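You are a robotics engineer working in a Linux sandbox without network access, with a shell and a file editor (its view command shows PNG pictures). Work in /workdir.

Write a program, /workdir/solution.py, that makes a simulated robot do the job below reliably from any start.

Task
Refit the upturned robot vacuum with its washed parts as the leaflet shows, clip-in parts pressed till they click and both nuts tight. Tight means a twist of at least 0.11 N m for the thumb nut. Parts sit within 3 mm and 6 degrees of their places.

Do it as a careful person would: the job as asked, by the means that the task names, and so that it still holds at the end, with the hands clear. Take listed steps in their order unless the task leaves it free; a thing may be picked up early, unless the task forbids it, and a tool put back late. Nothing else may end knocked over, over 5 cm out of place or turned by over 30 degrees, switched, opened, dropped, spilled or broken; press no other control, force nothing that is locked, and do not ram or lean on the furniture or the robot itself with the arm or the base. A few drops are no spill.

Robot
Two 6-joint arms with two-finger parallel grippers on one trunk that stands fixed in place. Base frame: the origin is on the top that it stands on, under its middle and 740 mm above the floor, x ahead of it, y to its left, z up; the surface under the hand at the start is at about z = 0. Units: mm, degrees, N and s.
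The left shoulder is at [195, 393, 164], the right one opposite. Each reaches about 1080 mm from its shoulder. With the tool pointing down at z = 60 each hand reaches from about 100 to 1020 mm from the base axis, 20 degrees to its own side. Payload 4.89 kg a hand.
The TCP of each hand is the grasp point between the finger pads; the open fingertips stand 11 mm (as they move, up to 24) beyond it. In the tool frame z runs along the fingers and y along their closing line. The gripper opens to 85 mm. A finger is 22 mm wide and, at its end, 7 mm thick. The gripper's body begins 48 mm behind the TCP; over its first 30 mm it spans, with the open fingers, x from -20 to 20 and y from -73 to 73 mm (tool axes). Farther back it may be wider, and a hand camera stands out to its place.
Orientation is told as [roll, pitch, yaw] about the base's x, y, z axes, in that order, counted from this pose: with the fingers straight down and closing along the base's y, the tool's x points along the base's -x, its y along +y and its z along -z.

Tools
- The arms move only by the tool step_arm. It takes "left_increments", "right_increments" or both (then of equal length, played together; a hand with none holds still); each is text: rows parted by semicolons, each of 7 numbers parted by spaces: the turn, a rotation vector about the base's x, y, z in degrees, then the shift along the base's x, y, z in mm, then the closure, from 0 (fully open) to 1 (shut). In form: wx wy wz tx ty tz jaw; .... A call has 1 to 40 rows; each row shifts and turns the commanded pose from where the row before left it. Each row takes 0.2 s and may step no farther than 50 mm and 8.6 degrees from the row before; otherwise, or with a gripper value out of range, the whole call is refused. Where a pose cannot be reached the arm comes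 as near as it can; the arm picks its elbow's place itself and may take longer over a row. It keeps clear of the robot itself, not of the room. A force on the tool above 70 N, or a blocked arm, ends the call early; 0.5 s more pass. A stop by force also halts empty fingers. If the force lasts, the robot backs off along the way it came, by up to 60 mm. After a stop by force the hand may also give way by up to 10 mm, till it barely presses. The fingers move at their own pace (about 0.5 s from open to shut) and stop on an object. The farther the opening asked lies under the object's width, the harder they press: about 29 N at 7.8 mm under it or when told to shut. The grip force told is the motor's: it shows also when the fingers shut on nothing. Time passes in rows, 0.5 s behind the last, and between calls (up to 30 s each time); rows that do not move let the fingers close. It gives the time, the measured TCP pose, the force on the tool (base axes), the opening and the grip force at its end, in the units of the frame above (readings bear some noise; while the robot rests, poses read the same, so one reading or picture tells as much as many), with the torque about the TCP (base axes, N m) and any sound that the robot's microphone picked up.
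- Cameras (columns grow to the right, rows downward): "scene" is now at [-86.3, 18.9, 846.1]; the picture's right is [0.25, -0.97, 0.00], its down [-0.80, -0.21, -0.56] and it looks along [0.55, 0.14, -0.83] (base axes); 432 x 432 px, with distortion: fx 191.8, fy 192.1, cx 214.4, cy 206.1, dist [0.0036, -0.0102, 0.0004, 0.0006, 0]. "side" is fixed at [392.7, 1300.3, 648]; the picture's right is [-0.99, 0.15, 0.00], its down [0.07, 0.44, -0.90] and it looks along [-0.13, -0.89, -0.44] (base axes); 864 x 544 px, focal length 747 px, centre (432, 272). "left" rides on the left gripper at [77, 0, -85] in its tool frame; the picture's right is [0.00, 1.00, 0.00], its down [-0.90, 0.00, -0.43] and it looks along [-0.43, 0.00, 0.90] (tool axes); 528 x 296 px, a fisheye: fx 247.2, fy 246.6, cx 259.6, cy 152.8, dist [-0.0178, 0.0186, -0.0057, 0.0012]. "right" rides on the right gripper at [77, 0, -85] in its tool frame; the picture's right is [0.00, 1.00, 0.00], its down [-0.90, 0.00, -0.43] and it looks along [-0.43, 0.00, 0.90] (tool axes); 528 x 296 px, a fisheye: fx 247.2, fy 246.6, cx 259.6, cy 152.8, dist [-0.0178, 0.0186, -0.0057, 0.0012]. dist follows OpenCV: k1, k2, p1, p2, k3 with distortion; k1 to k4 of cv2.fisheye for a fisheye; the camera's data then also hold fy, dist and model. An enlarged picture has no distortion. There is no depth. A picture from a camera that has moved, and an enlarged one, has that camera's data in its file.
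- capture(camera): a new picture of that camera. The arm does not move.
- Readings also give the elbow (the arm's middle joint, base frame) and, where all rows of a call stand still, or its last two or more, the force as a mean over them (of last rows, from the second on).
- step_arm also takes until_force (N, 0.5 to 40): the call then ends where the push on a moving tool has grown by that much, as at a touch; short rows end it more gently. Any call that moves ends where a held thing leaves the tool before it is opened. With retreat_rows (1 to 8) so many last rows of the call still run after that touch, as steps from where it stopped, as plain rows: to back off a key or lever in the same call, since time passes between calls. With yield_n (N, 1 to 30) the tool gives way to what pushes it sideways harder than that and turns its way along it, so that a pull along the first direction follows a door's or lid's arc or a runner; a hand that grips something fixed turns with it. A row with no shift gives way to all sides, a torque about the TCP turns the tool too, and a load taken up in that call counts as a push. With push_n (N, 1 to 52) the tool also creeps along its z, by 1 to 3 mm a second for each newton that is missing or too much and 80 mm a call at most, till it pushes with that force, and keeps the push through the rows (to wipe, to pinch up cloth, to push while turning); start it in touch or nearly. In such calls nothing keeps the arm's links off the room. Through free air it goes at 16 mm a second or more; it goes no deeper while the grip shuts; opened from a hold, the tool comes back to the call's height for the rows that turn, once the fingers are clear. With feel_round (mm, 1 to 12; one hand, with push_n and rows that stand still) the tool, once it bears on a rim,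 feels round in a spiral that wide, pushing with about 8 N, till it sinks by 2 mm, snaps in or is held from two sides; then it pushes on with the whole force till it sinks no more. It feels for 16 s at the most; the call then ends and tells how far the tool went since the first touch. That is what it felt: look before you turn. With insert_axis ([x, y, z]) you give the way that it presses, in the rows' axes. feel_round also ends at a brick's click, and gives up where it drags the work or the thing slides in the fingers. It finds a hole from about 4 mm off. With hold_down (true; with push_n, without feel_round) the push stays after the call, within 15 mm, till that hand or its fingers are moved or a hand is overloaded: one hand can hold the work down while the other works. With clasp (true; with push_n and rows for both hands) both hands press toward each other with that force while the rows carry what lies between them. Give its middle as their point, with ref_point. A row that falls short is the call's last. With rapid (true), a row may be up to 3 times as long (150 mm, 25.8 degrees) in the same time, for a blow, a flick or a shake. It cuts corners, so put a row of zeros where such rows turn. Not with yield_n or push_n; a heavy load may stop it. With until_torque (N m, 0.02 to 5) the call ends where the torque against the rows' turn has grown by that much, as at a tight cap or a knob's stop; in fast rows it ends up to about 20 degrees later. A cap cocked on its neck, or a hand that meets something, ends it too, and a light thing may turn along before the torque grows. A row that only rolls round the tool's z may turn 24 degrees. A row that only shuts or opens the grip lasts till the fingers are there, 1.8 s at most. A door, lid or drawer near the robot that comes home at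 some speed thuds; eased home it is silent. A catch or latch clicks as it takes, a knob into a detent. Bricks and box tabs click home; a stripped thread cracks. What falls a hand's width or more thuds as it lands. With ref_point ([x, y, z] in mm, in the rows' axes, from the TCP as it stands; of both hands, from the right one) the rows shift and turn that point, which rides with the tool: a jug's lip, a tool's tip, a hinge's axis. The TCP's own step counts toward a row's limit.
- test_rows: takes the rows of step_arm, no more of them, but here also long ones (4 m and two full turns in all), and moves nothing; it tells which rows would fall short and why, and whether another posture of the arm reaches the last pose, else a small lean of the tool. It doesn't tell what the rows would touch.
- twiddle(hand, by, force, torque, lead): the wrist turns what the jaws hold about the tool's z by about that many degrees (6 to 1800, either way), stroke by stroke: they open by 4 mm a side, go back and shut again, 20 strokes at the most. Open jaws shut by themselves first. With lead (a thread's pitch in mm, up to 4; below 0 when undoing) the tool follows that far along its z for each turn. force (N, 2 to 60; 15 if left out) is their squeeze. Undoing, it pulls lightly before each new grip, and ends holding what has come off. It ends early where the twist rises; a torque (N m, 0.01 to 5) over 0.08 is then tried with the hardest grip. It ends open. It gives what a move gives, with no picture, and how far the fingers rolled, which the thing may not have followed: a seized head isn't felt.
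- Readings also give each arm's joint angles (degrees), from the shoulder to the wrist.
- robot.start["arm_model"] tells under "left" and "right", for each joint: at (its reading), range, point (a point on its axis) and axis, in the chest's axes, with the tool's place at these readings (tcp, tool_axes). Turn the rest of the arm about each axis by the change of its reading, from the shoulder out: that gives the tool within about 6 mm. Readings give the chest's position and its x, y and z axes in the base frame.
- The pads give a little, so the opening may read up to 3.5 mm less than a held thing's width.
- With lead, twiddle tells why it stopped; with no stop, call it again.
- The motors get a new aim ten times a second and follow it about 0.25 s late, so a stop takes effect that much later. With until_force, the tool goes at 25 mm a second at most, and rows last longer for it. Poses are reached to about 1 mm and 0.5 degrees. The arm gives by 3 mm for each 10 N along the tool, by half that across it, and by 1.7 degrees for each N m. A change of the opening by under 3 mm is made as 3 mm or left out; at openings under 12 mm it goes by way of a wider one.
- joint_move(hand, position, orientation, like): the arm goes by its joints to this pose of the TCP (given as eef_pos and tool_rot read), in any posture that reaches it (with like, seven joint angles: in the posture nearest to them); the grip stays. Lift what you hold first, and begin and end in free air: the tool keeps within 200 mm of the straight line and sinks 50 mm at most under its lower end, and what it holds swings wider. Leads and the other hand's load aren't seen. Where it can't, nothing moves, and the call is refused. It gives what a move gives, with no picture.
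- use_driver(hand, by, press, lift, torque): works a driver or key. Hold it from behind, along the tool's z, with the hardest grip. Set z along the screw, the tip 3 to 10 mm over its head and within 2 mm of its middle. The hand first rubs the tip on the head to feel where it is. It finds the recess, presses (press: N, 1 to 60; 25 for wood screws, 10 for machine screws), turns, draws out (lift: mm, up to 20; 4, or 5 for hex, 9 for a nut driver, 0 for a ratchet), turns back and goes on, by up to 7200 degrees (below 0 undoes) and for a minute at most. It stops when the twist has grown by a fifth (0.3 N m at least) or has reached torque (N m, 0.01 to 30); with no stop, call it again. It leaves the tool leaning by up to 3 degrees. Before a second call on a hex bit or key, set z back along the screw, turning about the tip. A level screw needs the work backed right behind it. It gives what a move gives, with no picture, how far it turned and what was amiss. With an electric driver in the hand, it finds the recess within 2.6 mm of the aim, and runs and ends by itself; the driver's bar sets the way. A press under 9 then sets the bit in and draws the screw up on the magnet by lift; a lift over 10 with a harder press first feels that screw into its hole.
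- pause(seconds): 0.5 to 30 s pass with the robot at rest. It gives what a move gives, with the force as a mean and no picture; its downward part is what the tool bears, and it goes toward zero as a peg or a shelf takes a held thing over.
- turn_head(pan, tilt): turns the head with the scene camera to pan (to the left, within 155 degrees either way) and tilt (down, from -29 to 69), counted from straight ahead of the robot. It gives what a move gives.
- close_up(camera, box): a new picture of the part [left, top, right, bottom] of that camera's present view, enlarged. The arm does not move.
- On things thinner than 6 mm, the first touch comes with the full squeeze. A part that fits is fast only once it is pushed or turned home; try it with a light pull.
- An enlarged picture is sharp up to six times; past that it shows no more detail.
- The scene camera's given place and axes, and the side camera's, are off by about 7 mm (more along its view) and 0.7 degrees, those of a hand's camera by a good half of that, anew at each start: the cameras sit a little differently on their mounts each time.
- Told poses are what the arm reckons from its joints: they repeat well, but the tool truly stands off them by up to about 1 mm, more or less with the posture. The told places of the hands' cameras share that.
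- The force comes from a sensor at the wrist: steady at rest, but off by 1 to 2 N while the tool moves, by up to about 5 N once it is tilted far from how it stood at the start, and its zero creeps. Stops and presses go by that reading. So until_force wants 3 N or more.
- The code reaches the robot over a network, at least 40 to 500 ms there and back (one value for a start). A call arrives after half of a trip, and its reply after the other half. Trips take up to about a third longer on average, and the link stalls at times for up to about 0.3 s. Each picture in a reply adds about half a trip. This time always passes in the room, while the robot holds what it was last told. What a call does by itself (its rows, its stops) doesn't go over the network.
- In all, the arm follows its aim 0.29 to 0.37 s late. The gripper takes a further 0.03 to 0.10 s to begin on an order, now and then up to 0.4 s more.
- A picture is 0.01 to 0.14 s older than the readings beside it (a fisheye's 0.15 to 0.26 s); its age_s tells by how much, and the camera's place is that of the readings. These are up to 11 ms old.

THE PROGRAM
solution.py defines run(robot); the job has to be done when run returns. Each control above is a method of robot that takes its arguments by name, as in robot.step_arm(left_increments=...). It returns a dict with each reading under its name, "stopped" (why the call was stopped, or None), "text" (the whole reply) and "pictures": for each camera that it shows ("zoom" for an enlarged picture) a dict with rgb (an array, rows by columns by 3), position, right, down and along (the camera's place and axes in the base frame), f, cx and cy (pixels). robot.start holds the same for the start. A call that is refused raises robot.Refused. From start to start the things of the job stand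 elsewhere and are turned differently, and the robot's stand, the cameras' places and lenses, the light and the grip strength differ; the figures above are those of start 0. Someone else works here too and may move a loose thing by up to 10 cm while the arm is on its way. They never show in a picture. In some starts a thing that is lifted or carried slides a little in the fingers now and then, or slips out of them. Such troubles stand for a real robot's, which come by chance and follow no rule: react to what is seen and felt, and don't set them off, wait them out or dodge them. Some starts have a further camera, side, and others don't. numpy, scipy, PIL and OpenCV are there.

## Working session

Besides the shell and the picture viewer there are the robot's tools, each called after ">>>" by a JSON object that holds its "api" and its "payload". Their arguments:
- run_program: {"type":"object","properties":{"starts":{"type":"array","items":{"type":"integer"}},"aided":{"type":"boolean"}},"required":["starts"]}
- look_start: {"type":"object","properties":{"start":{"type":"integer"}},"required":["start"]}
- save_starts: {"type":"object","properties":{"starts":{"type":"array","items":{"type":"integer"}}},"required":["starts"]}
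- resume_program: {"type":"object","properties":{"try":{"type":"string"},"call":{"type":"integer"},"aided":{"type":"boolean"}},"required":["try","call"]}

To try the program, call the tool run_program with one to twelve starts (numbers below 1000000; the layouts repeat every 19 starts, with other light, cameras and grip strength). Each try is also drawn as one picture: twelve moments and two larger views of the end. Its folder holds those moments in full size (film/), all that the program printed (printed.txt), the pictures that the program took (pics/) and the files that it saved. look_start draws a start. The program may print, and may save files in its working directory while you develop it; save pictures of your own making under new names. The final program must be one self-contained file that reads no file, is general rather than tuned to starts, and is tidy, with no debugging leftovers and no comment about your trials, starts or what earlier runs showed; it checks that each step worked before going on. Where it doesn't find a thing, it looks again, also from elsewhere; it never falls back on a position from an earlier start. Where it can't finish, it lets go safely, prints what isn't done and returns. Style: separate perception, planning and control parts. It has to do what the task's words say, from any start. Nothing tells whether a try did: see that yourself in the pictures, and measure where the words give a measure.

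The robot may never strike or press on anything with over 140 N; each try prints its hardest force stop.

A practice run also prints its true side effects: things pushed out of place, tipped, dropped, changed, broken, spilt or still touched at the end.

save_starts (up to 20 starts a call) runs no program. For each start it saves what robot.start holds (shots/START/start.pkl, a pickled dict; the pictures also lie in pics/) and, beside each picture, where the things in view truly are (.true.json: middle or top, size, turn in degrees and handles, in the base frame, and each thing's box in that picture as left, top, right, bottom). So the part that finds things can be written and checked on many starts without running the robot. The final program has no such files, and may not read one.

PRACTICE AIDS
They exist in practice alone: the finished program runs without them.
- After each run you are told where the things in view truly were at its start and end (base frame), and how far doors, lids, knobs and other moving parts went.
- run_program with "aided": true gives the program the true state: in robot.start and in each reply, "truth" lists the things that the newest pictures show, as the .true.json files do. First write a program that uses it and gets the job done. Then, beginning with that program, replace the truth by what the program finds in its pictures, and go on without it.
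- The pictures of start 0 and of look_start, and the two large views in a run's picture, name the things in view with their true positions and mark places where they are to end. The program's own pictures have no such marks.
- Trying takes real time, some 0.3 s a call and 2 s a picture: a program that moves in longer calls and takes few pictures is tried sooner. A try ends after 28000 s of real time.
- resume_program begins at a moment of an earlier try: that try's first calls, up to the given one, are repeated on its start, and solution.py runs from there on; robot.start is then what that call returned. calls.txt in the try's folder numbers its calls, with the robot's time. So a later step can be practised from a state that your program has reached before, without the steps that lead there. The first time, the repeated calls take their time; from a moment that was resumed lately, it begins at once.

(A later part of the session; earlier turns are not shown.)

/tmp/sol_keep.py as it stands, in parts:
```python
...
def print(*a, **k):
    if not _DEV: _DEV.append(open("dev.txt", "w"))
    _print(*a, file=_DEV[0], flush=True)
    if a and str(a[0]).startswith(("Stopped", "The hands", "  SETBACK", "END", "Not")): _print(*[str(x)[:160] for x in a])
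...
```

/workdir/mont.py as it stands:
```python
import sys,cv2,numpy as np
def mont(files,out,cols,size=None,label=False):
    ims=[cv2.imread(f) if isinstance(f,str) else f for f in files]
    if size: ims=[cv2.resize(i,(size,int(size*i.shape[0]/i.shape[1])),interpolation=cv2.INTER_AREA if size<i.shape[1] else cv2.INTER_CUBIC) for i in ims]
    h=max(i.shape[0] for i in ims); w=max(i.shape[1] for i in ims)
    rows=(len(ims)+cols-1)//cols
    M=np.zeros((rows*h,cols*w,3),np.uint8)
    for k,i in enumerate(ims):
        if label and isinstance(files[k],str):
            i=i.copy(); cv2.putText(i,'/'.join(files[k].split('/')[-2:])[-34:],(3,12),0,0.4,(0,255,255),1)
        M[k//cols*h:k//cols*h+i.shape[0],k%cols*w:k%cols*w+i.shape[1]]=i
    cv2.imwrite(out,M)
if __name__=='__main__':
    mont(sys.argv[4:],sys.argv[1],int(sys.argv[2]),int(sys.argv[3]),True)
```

```bash
cd /workdir && for d in runs/041_start*; do echo "$d: $(cat $d/printed.txt | head -3)"; done; ls runs/041_start103 | head; ls runs/041_start103/pics | wc -l; cat src/20_models.py
```

```text
runs/041_start102: 
runs/041_start103: 
runs/041_start104: 
runs/041_start105: 
runs/041_start106: 
runs/041_start107: 
runs/041_start108: 
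runs/041_start109: 
runs/041_start110: 
runs/041_start111: 
runs/041_start112: 
runs/041_start113: 
calls.txt
film
film.png
pics
printed.txt
solution.py
224
# ======================================================================================
# The vacuum, its parts and the leaflet's order
# ======================================================================================

TRAY, TOP, LEDGE = 4.3, 66.0, 62.0      # heights of a tray's floor, the vacuum's underside and its ledges
RADIUS, TRAY_SIZE = 151.9, np.array([356, 268])     # of the vacuum, and of a tray's rim
ORIGIN = (0, 0, 0)

# Colours as logarithms against the grey of the bench: brightness, red over green, blue over green.
BLACK, DARK, WHITE, PALE = (-0.92, 0.03, 0.01), (-0.78, 0.02, 0.03), (0.15, 0.07, 0.0), (0.25, 0.05, -0.05)
BLUE, NAVY, TEAL = (-0.1, -0.12, 0.4), (-0.45, -0.5, 0.42), (-0.6, -0.9, -0.05)
GREEN, YELLOW, ORANGE = (-0.4, -0.7, -0.55), (-0.35, 0.12, -1.2), (-0.35, 0.6, -0.8)
RED, SLATE, SHADED_SLATE = (-0.65, 1.2, -0.3), (-0.05, -0.1, 0.08), (-0.8, -0.13, 0.11)


def grid(xs, ys, z):
    return [(x, y, z) for x in xs for y in ys]


def wreath(radius, z, count=8):
    angles = np.linspace(0, 2 * np.pi, count, endpoint=False)
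    return np.c_[radius * np.cos(angles), radius * np.sin(angles), np.full(count, z)]


def vacuum_shape():
    shape = Shape().circle(TOP * Z, Z, RADIUS, weight=0.4)
    shape.rim(-94, 0, TOP, 55.4, 115.4).rim(-94, 0, LEDGE, 45.4, 105.4)
    shape.rim(78, 0, TOP, 49.4, 85.4).rim(78, 0, LEDGE, 37.4, 71.4)
    shape.rim(0, 0, TOP, 93.4, 153.4).rim(127, 0, TOP, 11, 11)
    for k in (1, -1):
        shape.rim(21 * k, 0, LEDGE, 30.2, 129.4).rim(0, 112 * k, TOP, 77.4, 35.4)
        shape.rim(-79, 97 * k, TOP, 11, 11).rim(122.2, 35 * k, TOP + 0.3, 11.7, 18)
        shape.drum((89, 89 * k, 0), Z, 4, TOP, 91, (0.4, 0))
    return shape


def tray_shape():
    return Shape().rim(0, 0, 14, *TRAY_SIZE)


def battery_shape():
    shape = Shape().box(0, 0, 36, 70, 0, 35.5).box(0, 0, 6, 28, 34.5, 48, foot=0)
    return shape.paint(BLUE, grid((-12, 12), (-28, -20, 20, 28), 35.5))


def cover_shape():
    return Shape().box(0, 0, 48, 84, 0, 16).paint(DARK, grid((-18, 0, 18), (-35, -18, 0, 18, 35), 16))


def roller_shape(colour):
    shape = Shape().drum((0, 0, 14.2), Y, 14.15, -58, 58, (0.7, 0.7)).drum((0, 0, 14.2), Y, 7.7, -64, 64, (0.7, 0.7))
    return shape.paint(colour, grid((-5, 5), (-46, -23, 0, 23, 46), 26))


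def guard_shape():
    shape = Shape()
    for k in (1, -1):
        shape.box(42 * k, 0, 8, 152, 0, 13.5).box(0, 72 * k, 92, 8, 0, 13.5)
    return shape.paint(TEAL, grid((-42, 42), (-55, -20, 20, 55), 13.5) + grid((-25, 25), (-72, 72), 13.5))


def drive_shape():
    shape = Shape().box(0, 0, 76, 34, 0, 27.3)
    shape.drum((0, 0, 25.2), Y, 26.3, -7, 7, (0.3, 0.3), 0.3).drum((0, 0, 25.2), Y, 16, -9.1, 9.1, (1, 1), 0)
    return shape.paint(DARK, grid((-32, 32), (-12, 0, 12), 27.3) + [(0, 0, 51)])


def cup_shape():
    shape = Shape().box(0, 0, 44, 104, 0, 36.8).rim(0, 0, 36.8, 38.4, 98.4)
    shape.box(0, 0, 38, 6, 35.4, 53.6, foot=0).paint(SLATE, grid((-12, 0, 12), (0,), 53.6))
    return shape.paint(SHADED_SLATE, grid((-10, 10), (-40, -20, 20, 40), 36.8))


def filter_shape(colour, size=(36, 44)):
    return Shape().box(0, 0, *size, 0, 48.5).paint(colour, grid((-12, 0, 12), (-19.5, 19.5), 48.5))


def lid_shape():
    return Shape().box(0, 0, 54, 114, 0, 19.5).paint(RED, grid((-22, 22), (-48, -16, 16, 48), 19.5))


def castor_shape():
    shape = Shape().drum(ORIGIN, Z, 14, 16.2, 27, (0.7, 0.7)).ball((0, 0, 29.2), 10.8)
    return shape.paint(WHITE, wreath(4, 39.6)).paint(BLACK, wreath(12.7, 27))


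def brush_shape():
    shape = Shape().drum(ORIGIN, Z, 13, 0, 14.5).circle(14.5 * Z, Z, 4.7, out=-1)
    for angle in (0, 120, 240):
        arm = spin(Z, angle)
        for k in (1, -1):
            shape.line(*carry(arm, np.array([[22, 2 * k, 3], [36, 4 * k, 3]])), Z, Z)
        shape.paint(BLACK, carry(arm, np.array([[28, 0, 3], [33, 0, 3]])))
    return shape.paint(ORANGE, wreath(9, 14.5))


def nut_shape():
    shape = Shape().drum(ORIGIN, Z, 12.55, 0, 12, (0.7, 1)).circle(12 * Z, Z, 4.4, out=-1, weight=0.7)
    return shape.paint(BLACK, np.vstack([wreath(8, 12), wreath(1, 12, 3)]))


def disc_shape():
    shape = Shape().drum(ORIGIN, Z, 26, 17.25, 25.25, (0.7, 1)).drum(ORIGIN, Z, 9, 25.25, 31.7, (0.3, 0.3), 0.3)
    return shape.paint(WHITE, wreath(20, 25.25))


def pad_shape():
    shape = Shape().drum(ORIGIN, Z, 27, 4, 8.5, (1, 1)).drum(ORIGIN, Z, 24, 0, 11.6, (0, 0.3), 0)
    return shape.circle(11.6 * Z, Z, 9.8, out=-1).paint(NAVY, wreath(18, 12))


def hand_shape(opening):
    """The fingers, in the tool's frame."""
    shape, half, tip = Shape(), opening / 2, fingertip(opening)
    for k in (1, -1):
        shape.block((-11, k * half, tip - 38), (11, k * (half + 7), tip))
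        shape.block((-11, k * (half + 5), tip - 38), (11, k * (half + 14), tip - 9))
        shape.block((-14, k * (half + 5), -50), (14, k * (half + 26), tip - 30))
        shape.block((-20, 0, -80), (20, k * 73, tip - 52))
    return shape


def fingertip(opening):
    """How far the fingertips stand beyond the TCP."""
    return np.interp(opening, (0, 10, 25, 40, 55, 70, 85), (24.1, 24.3, 23.8, 22.7, 20.1, 16.5, 11.0))


@dataclass(frozen=True)
class Touch:
    """Where the fingertips go on a part."""
    tip: tuple          # in the part's frame
    turn: float         # of the closing line, from the part's y
    width: float        # between the pads


@dataclass(frozen=True, eq=False)
class Kind:
    name: str
    shape: Shape
    period: float           # the turn that brings the part onto itself; 0 if it is round
    grip: Touch
    push: Touch             # to press it home after letting go
    guided: float           # within this height over its seat the part is in its guide
    entry: float = TOP      # height of its foot when it meets its guide
    floor: float = TOP      # the fingertips stay above this
    clips: bool = False
    soft: bool = False
    leans: tuple = (0, 15, 30)
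    turns: tuple = (0, 90, -90)     # of a round part's grip at its seat
    clamps: tuple = ()              # grips on it once it has fallen over
    proof: float = 0.45             # the quality at which a fit in a close view is believed
    slant: float = 0                # the tool may lean this far at the seat of a part that cannot be stood up

    def squeezed(self, touch, width):
        """Its shape between pads that stand this far apart."""
        return filter_shape(YELLOW, (width, 44) if touch.turn else (36, width)) if self.soft else self.shape

    @property
    def falls(self):
        """Turns by which it may lean on something or lie on its side."""
        most = dict.fromkeys((0, 90) if self.period else (0,), 30) | {touch.turn: 180 for touch in self.clamps}
        return [spin(X if turn else Y, angle) for turn in most for angle in range(15, most[turn] + 1, 15)]


BATTERY = Kind("battery pack", battery_shape(), 180, Touch((0, 0, 37), 90, 6), Touch((0, 0, 35.5), 90, 14),
               guided=28, floor=55, clamps=(Touch((0, 0, 20), 0, 70),))
COVER = Kind("battery cover", cover_shape(), 180, Touch((0, 0, 5), 90, 48), Touch((0, 0, 16), 0, 20),
             guided=3.3, clips=True, proof=0.62)
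GREEN_ROLLER, ORANGE_ROLLER = (
    Kind(name, roller_shape(colour), 180, Touch((0, 0, 9), 90, 28), Touch((0, 0, 28.3), 0, 30),
         guided=6.4, entry=LEDGE, floor=LEDGE)
    for name, colour in (("green roller", GREEN), ("orange roller", ORANGE)))
GUARD = Kind("roller guard", guard_shape(), 180, Touch((0, 72, 4), 0, 8), Touch((0, 0, 13.5), 90, 77),
             guided=2.5, clips=True)
DRIVE = Kind("drive module", drive_shape(), 180, Touch((0, 0, 28.8), 0, 18), Touch((0, 0, 27.3), 0, 22),
             guided=22, clips=True, clamps=(Touch((0, 0, 17), 90, 76),))
CUP = Kind("dust cup", cup_shape(), 180, Touch((0, 0, 38.3), 0, 6), Touch((0, 0, 53.6), 0, 0),
           guided=28, floor=55, clamps=(Touch((0, 0, 51), 0, 6),))
PLEATED, FOAM = (
    Kind(name, filter_shape(colour), 180, Touch((0, 0, 29), 90, 36), Touch((0, 0, 48.5), 0, 8),
         guided=24, entry=77.5, soft=soft, clamps=(Touch((0, 0, 26), 90, 36), Touch((0, 0, 26), 0, 44)))
    for name, colour, soft in (("pleated filter", PALE, False), ("foam filter", YELLOW, True)))
LID = Kind("dust lid", lid_shape(), 180, Touch((0, 0, 5), 90, 54), Touch((0, 0, 19.5), 90, 32),
           guided=6, clips=True)
CASTOR = Kind("castor", castor_shape(), 0, Touch((0, 0, 18.4), 0, 28), Touch((0, 0, 40), 0, 0),
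              guided=10, clips=True, leans=(0,), clamps=(Touch((0, 0, 24), 0, 28),), slant=105)
BRUSH = Kind("side brush", brush_shape(), 120, Touch((0, 0, 6.5), 0, 26), Touch((0, 0, 14.5), 0, 12),
             guided=18, entry=92, leans=(0,))
NUT = Kind("thumb nut", nut_shape(), 0, Touch((0, 0, 2.5), 0, 25), Touch((0, 0, 12), 0, 10),
           guided=9, entry=92, leans=(0,), clamps=(Touch((0, 0, 9), 0, 25),))
DISC = Kind("mop disc", disc_shape(), 0, Touch((0, 0, 26.3), 0, 18), Touch((0, 0, 25.25), 0, 24),
            guided=10, clips=True, leans=(0,), clamps=(Touch((0, 0, 25.5), 0, 52),), slant=45)
PAD = Kind("mop pad", pad_shape(), 0, Touch((0, 0, 2), 0, 54), Touch((0, 0, 11.6), 90, 28),
           guided=3, entry=82, leans=(0,), turns=(90, -90))

OVERTURNED = shift(z=12) @ spin(X, 180)     # a nut looks the same this way up, but its thread does not take

LEAFLET = (     # each part with its seat in the vacuum's frame
    (BATTERY, (78, 0, 24)),
    (COVER, (78, 0, LEDGE)),
    (GREEN_ROLLER, (-21, 0, 48.5)),
    (ORANGE_ROLLER, (21, 0, 48.5)),
    (GUARD, (0, 0, LEDGE)),
    (DRIVE, (0, -112, 39.4)),
    (DRIVE, (0, 112, 39.4)),
    (CUP, (-94, 0, 24)),
    (PLEATED, (-94, -26, 27)),
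    (FOAM, (-94, 26, 27)),
    (LID, (-94, 0, LEDGE)),
    (CASTOR, (127, 0, 49.6)),
    (BRUSH, (89, -89, TOP)),
    (BRUSH, (89, 89, TOP)),
    (NUT, (89, -89, 80.5)),
    (NUT, (89, 89, 80.5)),
    (DISC, (-79, -97, 48.75)),
    (DISC, (-79, 97, 48.75)),
    (PAD, (-79, -97, 74)),
    (PAD, (-79, 97, 74)),
)
```

View /workdir/runs/041_start103/film.png

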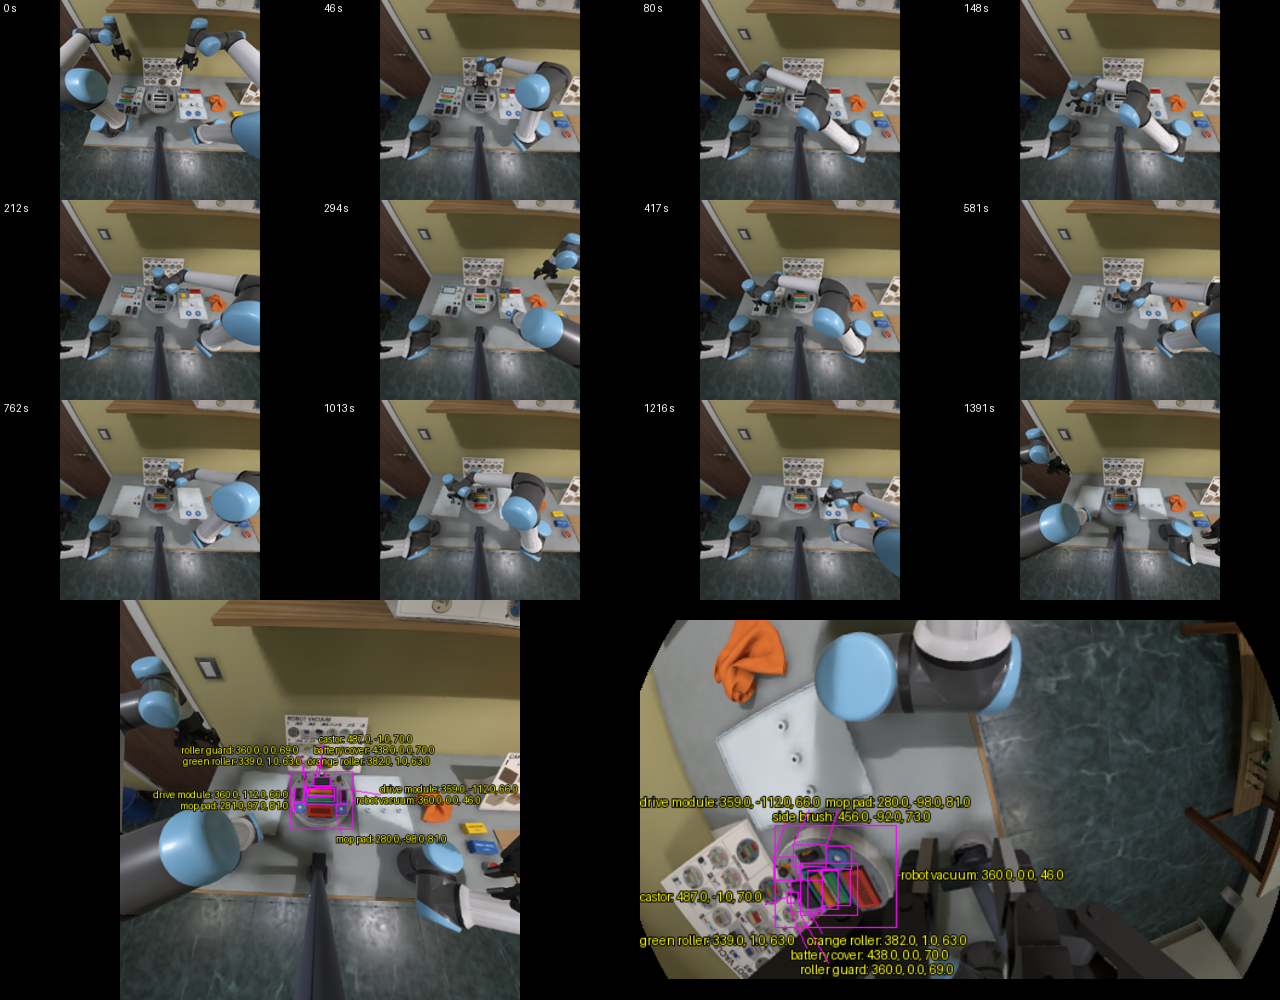

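```bash
cd /workdir && ls runs/041_start103/pics | grep png | tr '\n' ' '; echo; awk 'NR>=345 && NR<=460' runs/041_start103/calls.txt | cut -c1-170
```

```text
000_left.png 000_right.png 000_scene.png 000_side.png 003_zoom.png 010_zoom.png 014_zoom.png 018_zoom.png 022_zoom.png 026_zoom.png 030_zoom.png 034_zoom.png 038_zoom.png 044_zoom.png 052_zoom.png 057_zoom.png 062_zoom.png 063_zoom.png 078_zoom.png 084_zoom.png 103_zoom.png 107_zoom.png 112_zoom.png 113_zoom.png 123_zoom.png 128_zoom.png 133_zoom.png 134_zoom.png 148_zoom.png 151_zoom.png 156_zoom.png 160_zoom.png 161_zoom.png 177_zoom.png 185_zoom.png 189_zoom.png 192_zoom.png 197_zoom.png 201_zoom.png 204_zoom.png 209_zoom.png 214_zoom.png 215_zoom.png 237_zoom.png 241_zoom.png 246_zoom.png 247_zoom.png 259_zoom.png 264_zoom.png 268_zoom.png 269_zoom.png 280_zoom.png 284_zoom.png 287_zoom.png 292_zoom.png 296_zoom.png 297_zoom.png 309_zoom.png 312_zoom.png 316_zoom.png 320_zoom.png 321_zoom.png 332_zoom.png 335_zoom.png 339_zoom.png 344_zoom.png 345_zoom.png 355_zoom.png 359_zoom.png 363_zoom.png 367_zoom.png 368_zoom.png 379_zoom.png 383_zoom.png 387_zoom.png 388_zoom.png 400_zoom.png 404_zoom.png 408_zoom.png 409_zoom.png 423_zoom.png 426_zoom.png 430_zoom.png 434_zoom.png 435_zoom.png 448_zoom.png 451_zoom.png 455_zoom.png 459_zoom.png 460_zoom.png 479_zoom.png 484_zoom.png 488_zoom.png 489_zoom.png 507_zoom.png 511_zoom.png 516_zoom.png 517_zoom.png 527_zoom.png 531_zoom.png 535_zoom.png 536_zoom.png 549_zoom.png 553_zoom.png 557_zoom.png 558_zoom.png 570_zoom.png 573_zoom.png 578_zoom.png 583_zoom.png 584_zoom.png 596_zoom.png 
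345 710.8 s step_arm
346 715.8 s step_arm
347 717.3 s step_arm
348 719.4 s step_arm
349 722.0 s test_rows
350 725.5 s step_arm
351 726.8 s step_arm
352 727.1 s close_up
353 727.7 s test_rows
354 732.0 s step_arm
355 733.5 s step_arm
356 733.8 s close_up
357 735.8 s step_arm
358 736.0 s test_rows
359 740.0 s step_arm
360 740.3 s close_up
361 740.9 s close_up
362 744.0 s step_arm
363 745.3 s step_arm
364 746.6 s step_arm
365 751.6 s step_arm
366 753.6 s step_arm
367 755.6 s step_arm
368 756.0 s test_rows
369 757.5 s step_arm
370 758.8 s step_arm
371 762.4 s step_arm
372 764.5 s step_arm
373 766.1 s step_arm
374 766.3 s close_up
375 769.3 s test_rows
376 773.2 s step_arm
377 773.5 s close_up
378 774.1 s test_rows
379 778.4 s step_arm
380 780.5 s step_arm
381 780.8 s close_up
382 783.0 s step_arm
383 783.2 s test_rows
384 786.2 s step_arm
385 786.5 s close_up
386 787.1 s close_up
387 790.2 s step_arm
388 791.5 s step_arm
389 792.9 s step_arm
390 797.8 s step_arm
391 799.3 s step_arm
392 801.4 s step_arm
393 801.7 s test_rows
394 803.2 s step_arm
395 807.1 s step_arm
396 809.2 s step_arm
397 810.7 s step_arm
398 811.0 s close_up
399 812.0 s test_rows
400 815.3 s step_arm
401 815.6 s close_up
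402 816.2 s test_rows
403 820.5 s step_arm
404 822.6 s step_arm
405 822.9 s close_up
406 824.8 s step_arm
407 825.1 s test_rows
408 829.2 s step_arm
409 829.5 s close_up
410 830.1 s close_up
411 833.2 s step_arm
412 834.5 s step_arm
413 835.8 s step_arm
414 838.5 s step_arm
415 901.4 s twiddle
416 962.0 s twiddle
417 994.9 s twiddle
418 996.4 s step_arm
419 998.5 s step_arm
420 998.8 s test_rows
421 1000.9 s step_arm
422 1004.6 s step_arm
423 1006.7 s step_arm
424 1008.0 s step_arm
425 1008.5 s test_rows
426 1012.4 s step_arm
427 1012.7 s close_up
428 1013.4 s test_rows
429 1017.7 s step_arm
430 1019.2 s step_arm
431 1019.5 s close_up
432 1021.4 s step_arm
433 1021.7 s test_rows
434 1024.8 s step_arm
435 1025.1 s close_up
436 1025.6 s close_up
437 1028.7 s step_arm
438 1030.0 s step_arm
439 1031.3 s step_arm
440 1034.0 s step_arm
441 1095.6 s twiddle
442 1155.4 s twiddle
443 1189.4 s twiddle
444 1190.7 s step_arm
445 1192.8 s step_arm
446 1193.1 s test_rows
447 1196.4 s step_arm
448 1200.1 s step_arm
449 1202.2 s step_arm
450 1203.0 s test_rows
451 1207.1 s step_arm
452 1207.5 s close_up
453 1208.2 s test_rows
454 1212.5 s step_arm
455 1214.0 s step_arm
456 1214.3 s close_up
457 1216.4 s step_arm
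458 1216.7 s test_rows
459 1219.6 s step_arm
460 1219.9 s close_up
```

```bash
cd /workdir && cat src/55_scout.py; cat src/50_control.py
```

```text
# ======================================================================================
# Looking round: where to take pictures, and what they have shown so far
# ======================================================================================

MIDDLE = np.array([340, 70, 0])     # of the bench before the robot
ZONES = {"left": np.array([350, 380, TRAY]), "right": np.array([350, -250, TRAY])}      # either side of it
OUTLOOKS = ((55 * X, 370), (-60 * X, 270), (130 * X, 270))      # over a zone: where to look, and from how far


@dataclass
class Load:
    """A part in the fingers. Its poses are given in the tool's frame."""
    kind: Kind
    touch: Touch
    shape: Shape
    gripped: np.ndarray     # as the fingers shut
    support: float          # how well it showed then
    held: np.ndarray        # when last seen
    hang: float             # how far it reaches below the TCP

    @property
    def has_shifted(self):
        return np.abs(difference(self.gripped, self.held)).max() > 2.5


class Scout:
    def __init__(self, crew):
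        self.crew = crew
        self.vacuum, self.trays = None, {}
        self.fitted, self.vacated = [], []      # the parts with their seats, and where they lay before
        self.overviews, self.visited, self.followed = {}, [], []
        self.wary = False       # whether the present part may have fallen over

    @property
    def hand(self):
        return self.crew.active

    @property
    def body(self):
        """The vacuum's shape with what has been fitted so far."""
        shape = vacuum_shape()
        for kind, seat in self.fitted:
            shape.add(kind.shape, np.array(seat), TOP + 0.5, 0.3)
        return shape

    def note_fitted(self, kind, seat, home):
        """The overviews still show the part where it lay, so it is masked in them."""
        self.fitted.append((kind, seat))
        self.vacated.append(home)
        for view in self.overviews.values():
            view.blockers.append((kind.shape, home))

    def overlook(self, point, distance, span, postures=((0, 20), (0, 0), (90, 0), (-90, 0), (90, -15), (45, 0))):
        """A picture of the point from the first of the yaws and leans that the hand reaches."""
        for yaw, lean in postures:
            pose = self.hand.gaze(point, distance, yaw, lean)
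            farther = shift(*15 * unit(pose[:3, 3] - (*FEET[self.hand.side], 0))) @ pose
            if self.hand.can_go(self.hand.route(pose) + [farther]):
                self.hand.travel(pose)
                return self.hand.look(point, span)
        return None

    # ---- the vacuum

    def find_vacuum(self):
        for distance, offset in ((330, 0 * Y), (380, 60 * Y + 6 * Z), (380, -60 * Y - 6 * Z)):
            view = self.overlook(MIDDLE + offset + TOP * Z, distance, 320)
            fits = search(view, self.body, 360, MIDDLE + offset, 160, 1) if view else []
            if fits and fits[0].support > 0.5:
                self.vacuum = raised(level(fits[0].pose), -fits[0].pose[2, 3])
                return fits[0]
        raise Setback("the vacuum is not to be seen")

    def calibrate(self):
        """Measures how the hand's camera sits, by looking at the vacuum from all round."""
        body, views, poses = self.body, [], []
        for yaw, lean, distance in ((-80, 0, 190), (-60, 25, 240), (0, 25, 170), (60, 25, 240), (80, 0, 190)):
            view = self.overlook(carry(self.vacuum, TOP * Z), distance, 130, [(yaw, lean)])
            fits = [refine(view, body, rough.pose, np.array([20, 20, 20, 1, 1, 5]))
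                    for height in (range(-12, 13, 4) if view else ())
                    for rough in search(view, body, 0, np.r_[self.vacuum[:2, 3], height], 25, 1, heading(self.vacuum))]
            fit = max(fits, key=lambda fit: fit.support, default=NOTHING)
            if fit.support > 0.65:
                views.append(view)
                poses.append(fit.pose)
        if len(views) >= 3:
            mount, vacuum, strays = calibrate(views, poses, body)
            if strays < 1.5:
                self.hand.mount, self.vacuum = mount, vacuum
                return
        self.find_vacuum()
        raise Setback(f"the {self.hand.side} camera's views of the vacuum disagree")

    def anchor(self, seat, load=None):
        """Finds the vacuum anew in a picture of a seat below the hand."""
        view = self.hand.look(carry(self.vacuum, np.array([*seat[:2], TOP + 25])), 115)
        if load:
            view.blockers.append((load.shape, self.hand.pose @ load.held))
        fit = refine(view, self.body, self.vacuum, np.array([20, 20, 0.5, 0.05, 0.05, 5]))
        if fit.support > 0.55:
            self.vacuum = level(fit.pose)
        return fit

    # ---- loose parts

    def survey(self, side, outlook=OUTLOOKS[0]):
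        point, distance = ZONES[side] + outlook[0], outlook[1]
        self.hand.opening = WIDEST
        view = self.overlook(point, distance, 0.86 * distance)
        if view is None:
            self.crew.call(side).opening = WIDEST
            view = self.overlook(point, distance, 0.86 * distance)
        if view:
            self.overviews[side] = view
            self.visited = [point for point in self.visited if np.abs(point - ZONES[side]).max() > 240]
        if view and side not in self.trays:
            fits = search(view, tray_shape(), 180, ZONES[side] - TRAY * Z, 100, 1)
            self.trays.update((side, fit.pose) for fit in fits if fit.quality > 0.72)

    def floor_under(self, point):
        """The height of what bears a part there: the vacuum, a tray, or the bench beside both trays."""
        beside = sum(any(np.abs(carry(invert(tray), point)[:2]) > TRAY_SIZE / 2 + 5) for tray in self.trays.values())
        return point[2] if point[2] > 20 else 0 if beside == len(ZONES) else TRAY

    def is_loose(self, kind, fit):
        """Whether it lies on the vacuum unfitted, or else clear of it and of the leaflet that stands behind it."""
        place = kind.shape.footing(fit.pose)
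        x, y, z = place - self.vacuum[:3, 3]
        fitted = any(other is kind and np.linalg.norm(carry(self.vacuum, np.array(seat)) - place) < 25
                     for other, seat in self.fitted)
        return (np.hypot(x, y) > 160) == (z < 20) and (x < 180 or abs(y) > 230) and not fitted

    def promise(self, kind, fit):
        """What a fit in an overview is worth: nothing if visited since, and less each time that it was followed."""
        place = fit.pose[:3, 3]
        if any(np.linalg.norm(point - place) < 28 for point in self.visited) or not self.is_loose(kind, fit):
            return 0
        return fit.quality * 0.8 ** sum(other is kind and np.linalg.norm(point - place) < 20
                                        for other, point in self.followed)

    def remembered(self, kind):
        """The greatest promise that the overviews hold for the part, and its fit."""
        fits = [fit for side, view in self.overviews.items()
                for fit in search(view, kind.shape, kind.period, ZONES[side], 200)]
        return max(((self.promise(kind, fit), fit) for fit in fits), key=itemgetter(0), default=(0, NOTHING))

    def rough_place(self, kind):
        promise, fit = self.remembered(kind)
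        for outlook, side in product(OUTLOOKS, ZONES):
            if promise < 0.48:
                self.survey(side, outlook)
                promise, fit = max((promise, fit), self.remembered(kind), key=itemgetter(0))
        if promise < 0.3:
            raise Setback(f"the {kind.name} is not to be seen")
        self.followed.append((kind, fit.pose[:3, 3]))
        return fit.pose

    def sightings(self, view, kind, centre, reach):
        """Credible fits of the part in a close view. Lying on its side, it has to show better than upright."""
        floors = {self.floor_under(point) for point in centre + grid((-reach, 0, reach), (-reach, 0, reach), 0)}
        fits = [fit for floor in floors
                for fit in search(view, kind.shape, kind.period, np.r_[centre[:2], floor], reach)
                if fit.support > 0.68 and abs(self.floor_under(fit.pose[:3, 3]) - floor) < 3]
        if kind is BRUSH:       # one edge of a tuft may be taken for the other
            fits = [fit_seated(view, kind.shape, fit.pose, (-12, 0, 12)) for fit in fits]
        if self.wary and not any(fit.support > 0.93 for fit in fits):
            fits += [fit for fallen in kind.falls
                     for fit in search(view, kind.shape, 360, centre, reach, 3, fallen=fallen)
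                     if fit.support > 0.77 and fit.amount > 28 and tilt(fit.pose) > 4
                     and kind.shape.footing(fit.pose)[2] > min(centre[2], TRAY) - 5.5]
        return [fit for fit in fits if fit.quality > kind.proof and self.is_loose(kind, fit)]

    def spot(self, kind, pose):
        """Looks for the part where it is expected, then in all that the camera sees from here."""
        def merit(fit):
            lies_as_before = tilt(pose) > 4 and tilt(invert(pose) @ fit.pose) < 15
            return fit.merit * (1.1 if lies_as_before else 1)

        self.visited.append(pose[:3, 3])
        centre = kind.shape.footing(pose)
        centre[2] = self.floor_under(centre)
        near, fits = 40 if self.wary else 25, []
        for span, reach in ((kind.shape.radius + near + 15, near), (220, 130)):
            if not any(fit.support > 0.85 or not self.wary for fit in fits):
                fits += self.sightings(self.hand.look(centre + 15 * Z, span), kind, centre, reach)
        return max(fits, key=merit, default=None)

    # ---- parts in the fingers

    def look_at_fingers(self, kind, pose):
        return self.hand.look(carry(pose, kind.grip.tip[2] / 2 * Z), kind.shape.radius + 18)

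    def check_grip(self, kind, grasp):
        """The load, if the part shows between the shut fingers much as expected; a fallen one may be hidden."""
        hand = self.hand
        expected, shape = centred(hand.pose, grasp), kind.squeezed(grasp.touch, hand.width)
        spreads = np.array([2, 2, 0.4, 0.1, 0.1, 1]) if tilt(grasp.part) < 1 else np.full(6, 2.0)
        fit = refine(self.look_at_fingers(kind, expected), shape, expected, spreads, reaches=FINE)
        if fit.support < 0.55:
            if grasp.touch is kind.grip:
                return None
            fit = Fit(expected, 0.7, 0)
        held = invert(hand.pose) @ fit.pose
        return Load(kind, grasp.touch, shape, held, fit.support, held, hand.pose[2, 3] - shape.footing(expected)[2])

    def check_load(self, load):
        """Compares the part in the fingers with how it looked at first, and notes where it has slid to."""
        tool, pinch = self.hand.pose, self.hand.pinch
        expected = tool @ load.gripped
        view = self.look_at_fingers(load.kind, expected)
        fit = fit_slid(view, load.shape, expected, pinch)
        if fit.support < load.support - 0.12:
            fit = max(fit, fit_swung(view, load.shape, expected, pinch),
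                      key=lambda other: other.support + 0.1 * (other is fit))
        change = difference(expected, fit.pose)
        load.held = invert(tool) @ stepped(expected, change / 2 if np.abs(change).max() < 1.0 else change)
        return fit

    def check_seat(self, kind, pose):
        """Fits the part near this pose on the vacuum. A brush may have swivelled on its stud."""
        view = self.hand.look(pose[:3, 3] * [1, 1, 0] + TOP * Z, kind.shape.radius + 35)
        sunk = kind.floor - 10 if kind.floor < LEDGE else TOP + 0.5
        shape = Shape().add(kind.shape, np.zeros(3), sunk - pose[2, 3], 1.0)
        shape.spots = kind.shape.spots
        return fit_seated(view, shape, pose, range(-60, 60, 5) if kind is BRUSH else (0,))
# ======================================================================================
# Control
# ======================================================================================

WIDEST = 85.0


class Setback(Exception):
    """Something did not go as planned; the step may be tried again."""


class Hand:
    """One arm with its gripper and its camera."""

    def __init__(self, robot, side):
        self.robot, self.side, self.reply = robot, side, robot.start
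        self.aim, self.opening = self.pose, WIDEST      # what the arm and the fingers were last told
        self.middle_yaw = 45 if side == "right" else -45
        self.model, self.chest = robot.start["arm_model"][side], robot.start["chest position"]
        self.lens = robot.start["pictures"][side]
        self.socket = invert(self.pose) @ camera_pose(self.lens)
        self.mount = None           # the camera's error on its socket, once measured
        self.load, self.clicks = None, 0

    def reading(self, name):
        return self.reply[f"{self.side}_{name}"]

    @property
    def pose(self):
        roll, pitch, yaw = self.reading("tool_rot")
        return shift(*self.reading("eef_pos")) @ spin(Z, yaw) @ spin(Y, pitch) @ spin(X, roll) @ DOWN

    @property
    def width(self):
        return self.reading("grip_width")

    @property
    def gripping(self):
        return self.reading("grip_force") > 1.5 and self.width > 2.5

    @property
    def hang(self):
        """How far the load reaches below the TCP. Empty fingers allow for a part astray on the vacuum."""
        return self.load.hang if self.load else 55.0

    @property
    def pinch(self):
        """The tool's frame, moved out to where the fingertips hold a part."""
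        return self.pose @ shift(z=fingertip(self.width) - 5)

    def _way(self, corners, stride, swing):
        poses = [self.aim]
        for corner in corners:
            poses += straight(poses[-1], corner, stride, swing, self.middle_yaw)
        return poses[1:]

    def _rows(self, poses, opening):
        aim, rows, closure = self.aim, [], np.clip(1 - opening / WIDEST, 0, 1)
        for pose in poses:
            step = np.round(difference(aim, pose), 1)
            aim = stepped(aim, step)
            rows.append(" ".join(f"{v:.1f}" for v in (*step[3:], *step[:3])) + f" {closure:.3f}")
        return {f"{self.side}_increments": "; ".join(rows)}, aim

    def _hear(self, reply):
        self.reply = reply
        self.clicks += any(sound in reply.get("heard", "") for sound in ("snap", "click"))
        stopped = reply["stopped"] or ("out of reach" if "hand out of reach" in reply["text"] else None)
        if stopped:
            self.aim = self.pose
        return stopped

    def play(self, poses, **options):
        """Goes through the poses, one in each row. Returns why it was stopped, if it was."""
        false_alarms = 0
        while poses:
            rows, aim = self._rows(poses[:40], self.opening)
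            reply = self.robot.step_arm(**rows, **options)
            self.aim = aim
            stopped = self._hear(reply)
            if self.load and not self.gripping:
                raise Setback(f"the {self.load.kind.name} slipped out of the fingers")
            if not stopped:
                poses = poses[40:]
            elif "left the tool" in stopped and false_alarms < 5:
                false_alarms += 1
                row = min(int(re.search(r"row (\d+)", stopped + " row 1").group(1)), len(poses) - 1)
                poses = self._way([poses[row]], 10, 4) + poses[row + 1:]
            else:
                return stopped
        return None

    def can_go(self, corners, opening=None):
        rows, _ = self._rows(self._way(corners, 1000, 45), self.opening if opening is None else opening)
        return "fall short" not in self.robot.test_rows(**rows)["text"]

    def go(self, *corners, stride=35):
        """Moves through free air and comes to rest."""
        way = self._way(corners, stride, 8)
        stopped = self.play(way + way[-1:] * 2)
        if stopped or np.linalg.norm(self.reading("wrist_force")) > 15:
            raise Setback(f"the {self.side} hand was stopped on its way")
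        if np.abs(difference(self.pose, corners[-1])).max() > 12:
            raise Setback(f"the {self.side} hand fell short of its goal")
        self.trim(0.8, 0.4)

    def trim(self, distance, angle):
        """Takes out what the tool stands off its aim by more than this."""
        goal = self.aim
        for _ in range(2):
            error = difference(self.aim, self.pose)
            error *= np.abs(error) > np.repeat([distance, angle], 3)
            if error.any():
                self.aim = stepped(self.aim, error)
                self.play(self._way([goal], 10, 4) + [goal])

    def rise(self, height, stride=8):
        self.go(raised(self.aim, height), stride=stride)

    def retreat(self):
        """Rises to the travelling height from wherever the tool has come to stand."""
        for _ in range(3):
            self.aim = self.pose
            gap = CLEAR + self.hang - self.aim[2, 3]
            if gap > 2:
                way = self._way([raised(self.aim, gap)], 12, 8)
                self.play(way + way[-1:] * 2)
        self.aim = self.pose

    def slide(self, goal):
        """Moves slowly, in touch with something."""
        self.play(self._way([goal], 5, 8))

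    def route(self, goal):
        return over_and_down(self.aim, goal, self.hang)

    def travel(self, goal):
        self.go(*self.route(goal))

    def feel(self, legs, force):
        """Moves on by legs of (goal, stride) till the push has grown by the force. Tells whether it did."""
        poses = [self.aim]
        for goal, stride in legs:
            poses += straight(poses[-1], goal, stride, 3, self.middle_yaw)
        stopped = self.play(poses[1:], until_force=force)
        if stopped:
            here = self.pose[:3, 3]
            nearest = min(poses, key=lambda pose: np.linalg.norm(pose[:3, 3] - here))
            along = unit(poses[-1][:3, 3] - poses[0][:3, 3])
            self.aim = shift(*along * ((here - nearest[:3, 3]) @ along)) @ nearest
        return stopped is not None

    def press(self, force, way):
        """Presses straight down, over this way and the arm's give at the most."""
        return self.feel([(raised(self.aim, -way - 0.5 * force), 1)], force)

    def feel_round(self):
        """Circles on a rim, pressing lightly, till what is held sinks in."""
        self.play([self.aim] * 2, push_n=8, feel_round=2.5, insert_axis=[0, 0, -1])
        self.aim = self.pose

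    def twiddle(self, torque, lead):
        """Screws on what lies between the fingers, for a while. Returns why it was stopped, if it was."""
        stopped = self._hear(self.robot.twiddle(hand=self.side, by=1800, force=15, torque=torque, lead=lead))
        self.aim, self.opening = self.pose, self.width
        return stopped

    def spread(self, opening):
        self.opening = opening
        self.play([self.aim] * 2)

    def swing(self, joints):
        """Goes to a posture along a straight line of joint angles."""
        now = np.array(self.reading("joint angles"))
        poses = [tool_by_joints(self.model, self.chest, now + t * (joints - now)) for t in np.linspace(0, 1, 31)]
        offset = difference(poses[0], self.aim)
        self.play(self._way([stepped(pose, offset) for pose in poses[1:]], 45, 8))
        self.aim = self.pose

    def gaze(self, point, distance, yaw, lean):
        """The tool's pose from which the camera sees the point clear of the fingers."""
        tool = tool_pose(ORIGIN, yaw, lean)
        return shift(*(point - carry(tool @ self.socket, distance * unit(Z - 0.12 * Y)))) @ tool

    def look(self, point, span):
        """An enlarged picture of what lies within the span round the point."""
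        x, y, z = carry(invert(self.pose @ self.socket), point)
        distance, lens = np.linalg.norm([x, y, z]), self.lens
        middle = (lens["cx"], lens["cy"]) + lens["f"] * np.arctan2(np.hypot(x, y), z) * unit(np.array([x, y]))
        half = max(44, lens["f"] * np.arctan2(span, distance))
        limit = np.array(lens["rgb"].shape[1::-1]) - 1
        box = np.r_[np.clip(middle - half, 0, limit - 88), np.clip(middle + half, 88, limit)]
        picture = self.robot.close_up(camera=self.side, box=[int(v) for v in box])["pictures"]["zoom"]
        mount = np.zeros(6) if self.mount is None else self.mount
        return View(picture, mount, distance, [(hand_shape(self.width), self.pose)])


class Crew:
    """Both hands. One works at a time while the other is folded away over the trunk."""

    READY = {"left": tool_pose((400, 450, 330)), "right": tool_pose((400, -450, 330))}
    READY_JOINTS = np.array([-28, -25, 0, 112, 87, 90, -28])
    AWAY_JOINTS = np.array([75, -45, 0, 90, 45, 90, 0])

    def __init__(self, robot):
        self.hands = {side: Hand(robot, side) for side in ("left", "right")}
        self.active, self.away = self.hands["left"], None

    def call(self, side):
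        """The hand of that side, with the other one out of its way."""
        hand, other = self.hands[side], self.active
        if hand is not other:
            other.travel(self.READY[other.side])
            other.swing(self.AWAY_JOINTS)
            if hand is self.away:
                hand.swing(self.READY_JOINTS)
            self.active, self.away = hand, other
        return hand
```

```bash
cd /workdir && R=runs/041_start103/pics; python3 mont.py m.png 4 400 $R/387_zoom.png $R/388_zoom.png $R/400_zoom.png $R/404_zoom.png $R/408_zoom.png $R/409_zoom.png $R/423_zoom.png $R/426_zoom.png $R/434_zoom.png $R/435_zoom.png $R/448_zoom.png $R/459_zoom.png $R/460_zoom.png $R/488_zoom.png $R/489_zoom.png $R/517_zoom.png
```

```text
(no output)
```

View /workdir/m.png

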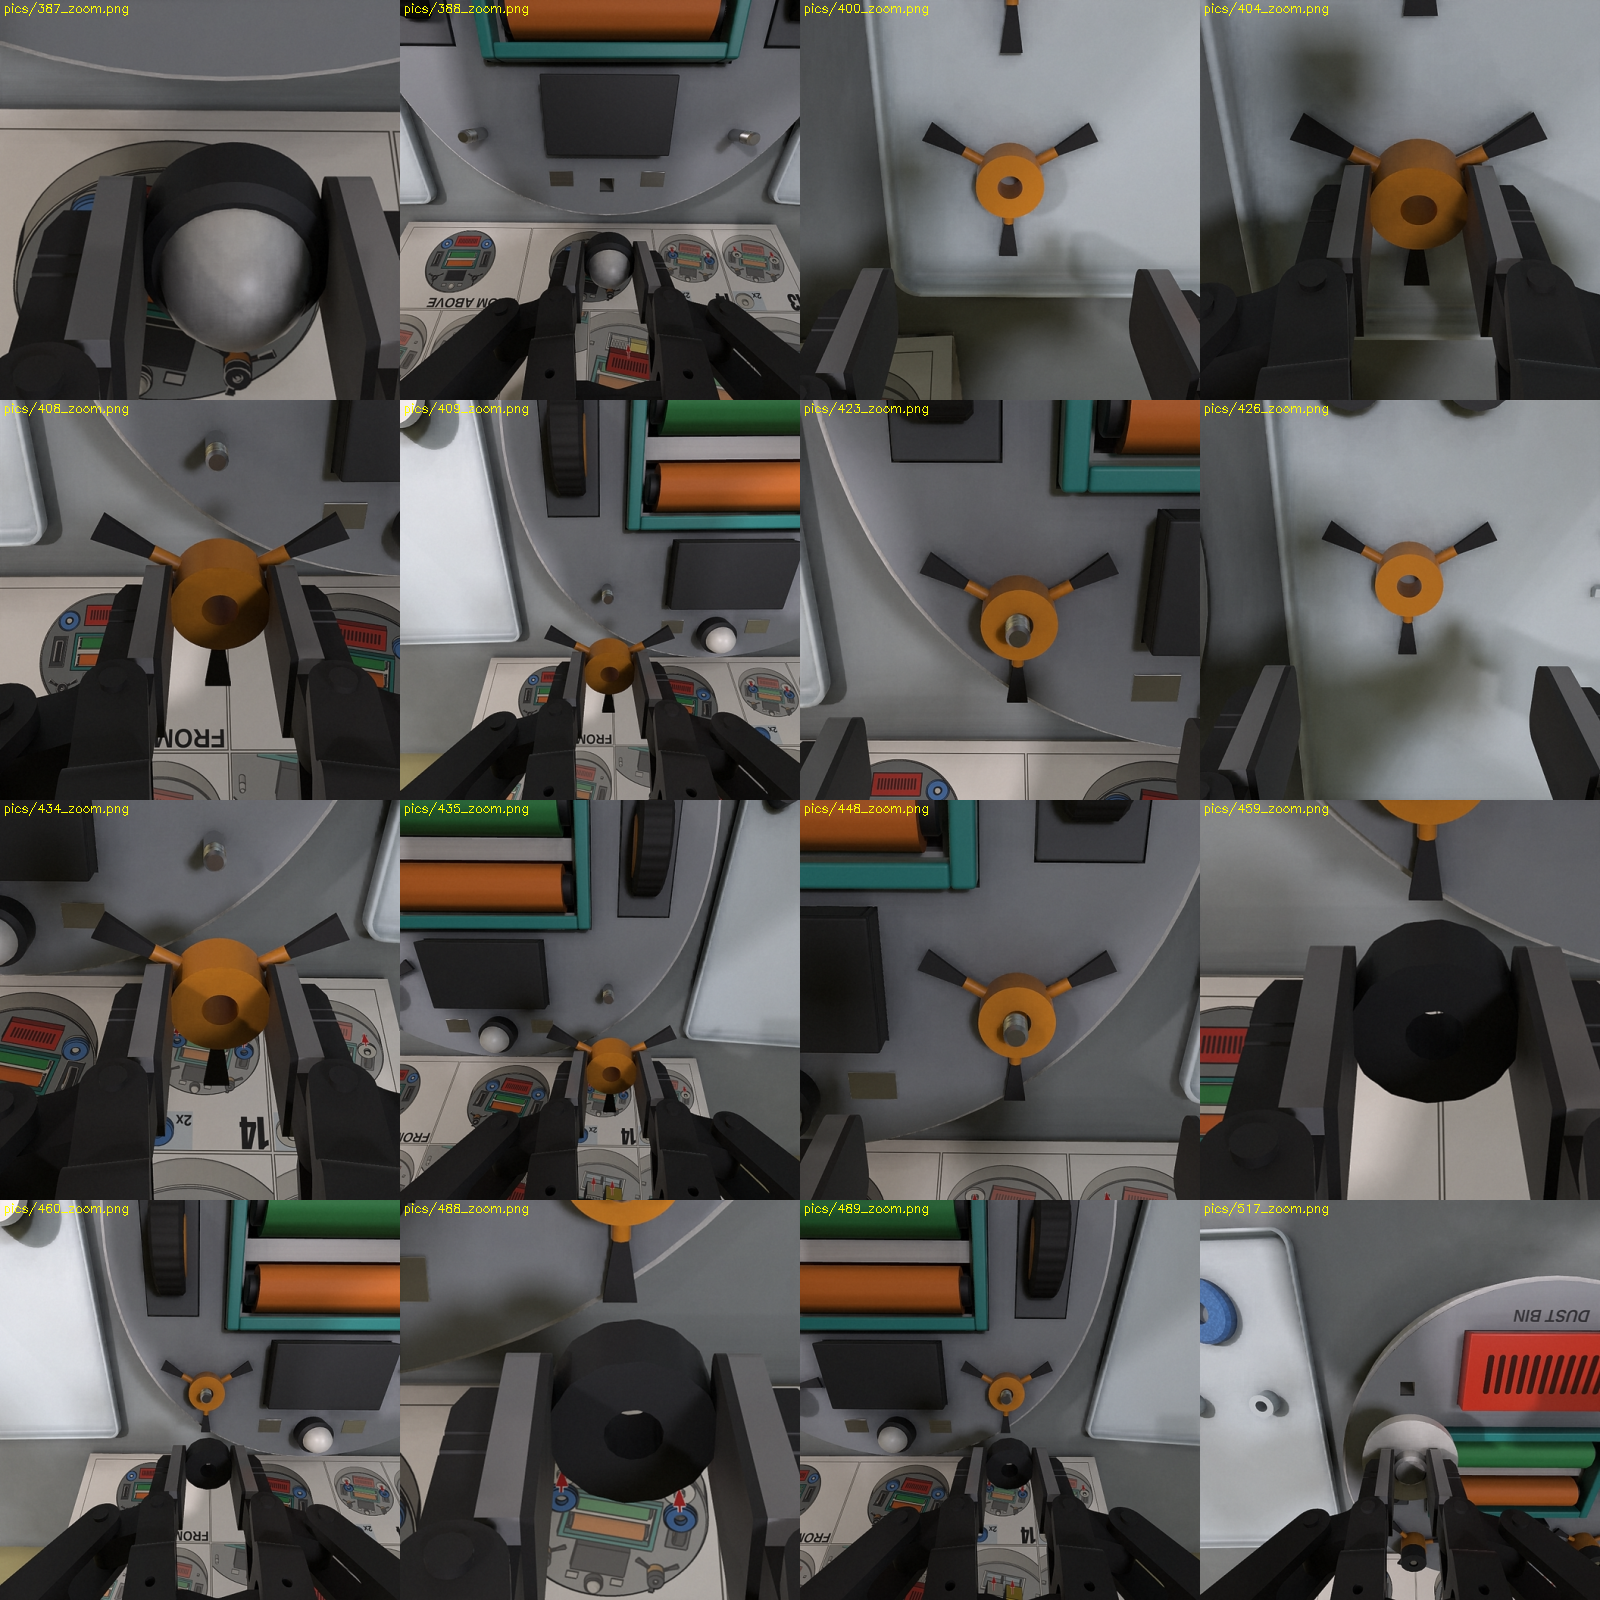

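```bash
cd /workdir && R=runs/041_start103; ls $R/film; python3 - <<'E'
from PIL import Image
R='/workdir/runs/041_start103/'
import glob
fs=sorted(glob.glob(R+'film/*'))
for f in fs: print(f, Image.open(f).size)
for n in (479,484,507,511,516,517,527,535,536,557,558,583,584,596):
    print(n, Image.open(R+f'pics/{n:03d}_zoom.png').size)
E
python3 mont.py m.png 3 530 $R/pics/517_zoom.png $R/pics/536_zoom.png $R/pics/558_zoom.png $R/pics/584_zoom.png $R/pics/479_zoom.png $R/pics/507_zoom.png
```

```text
00_0s.png
01_46s.png
02_80s.png
03_148s.png
04_212s.png
05_294s.png
06_417s.png
07_581s.png
08_762s.png
09_1013s.png
10_1216s.png
11_1391s.png
/workdir/runs/041_start103/film/00_0s.png (640, 400)
/workdir/runs/041_start103/film/01_46s.png (640, 400)
/workdir/runs/041_start103/film/02_80s.png (640, 400)
/workdir/runs/041_start103/film/03_148s.png (640, 400)
/workdir/runs/041_start103/film/04_212s.png (640, 400)
/workdir/runs/041_start103/film/05_294s.png (640, 400)
/workdir/runs/041_start103/film/06_417s.png (640, 400)
/workdir/runs/041_start103/film/07_581s.png (640, 400)
/workdir/runs/041_start103/film/08_762s.png (640, 400)
/workdir/runs/041_start103/film/09_1013s.png (640, 400)
/workdir/runs/041_start103/film/10_1216s.png (640, 400)
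/workdir/runs/041_start103/film/11_1391s.png (640, 400)
479 (528, 528)
484 (528, 528)
507 (528, 528)
511 (528, 528)
516 (528, 528)
517 (528, 528)
527 (528, 528)
535 (528, 528)
536 (528, 528)
557 (528, 528)
558 (528, 528)
583 (528, 528)
584 (528, 528)
596 (528, 528)
```

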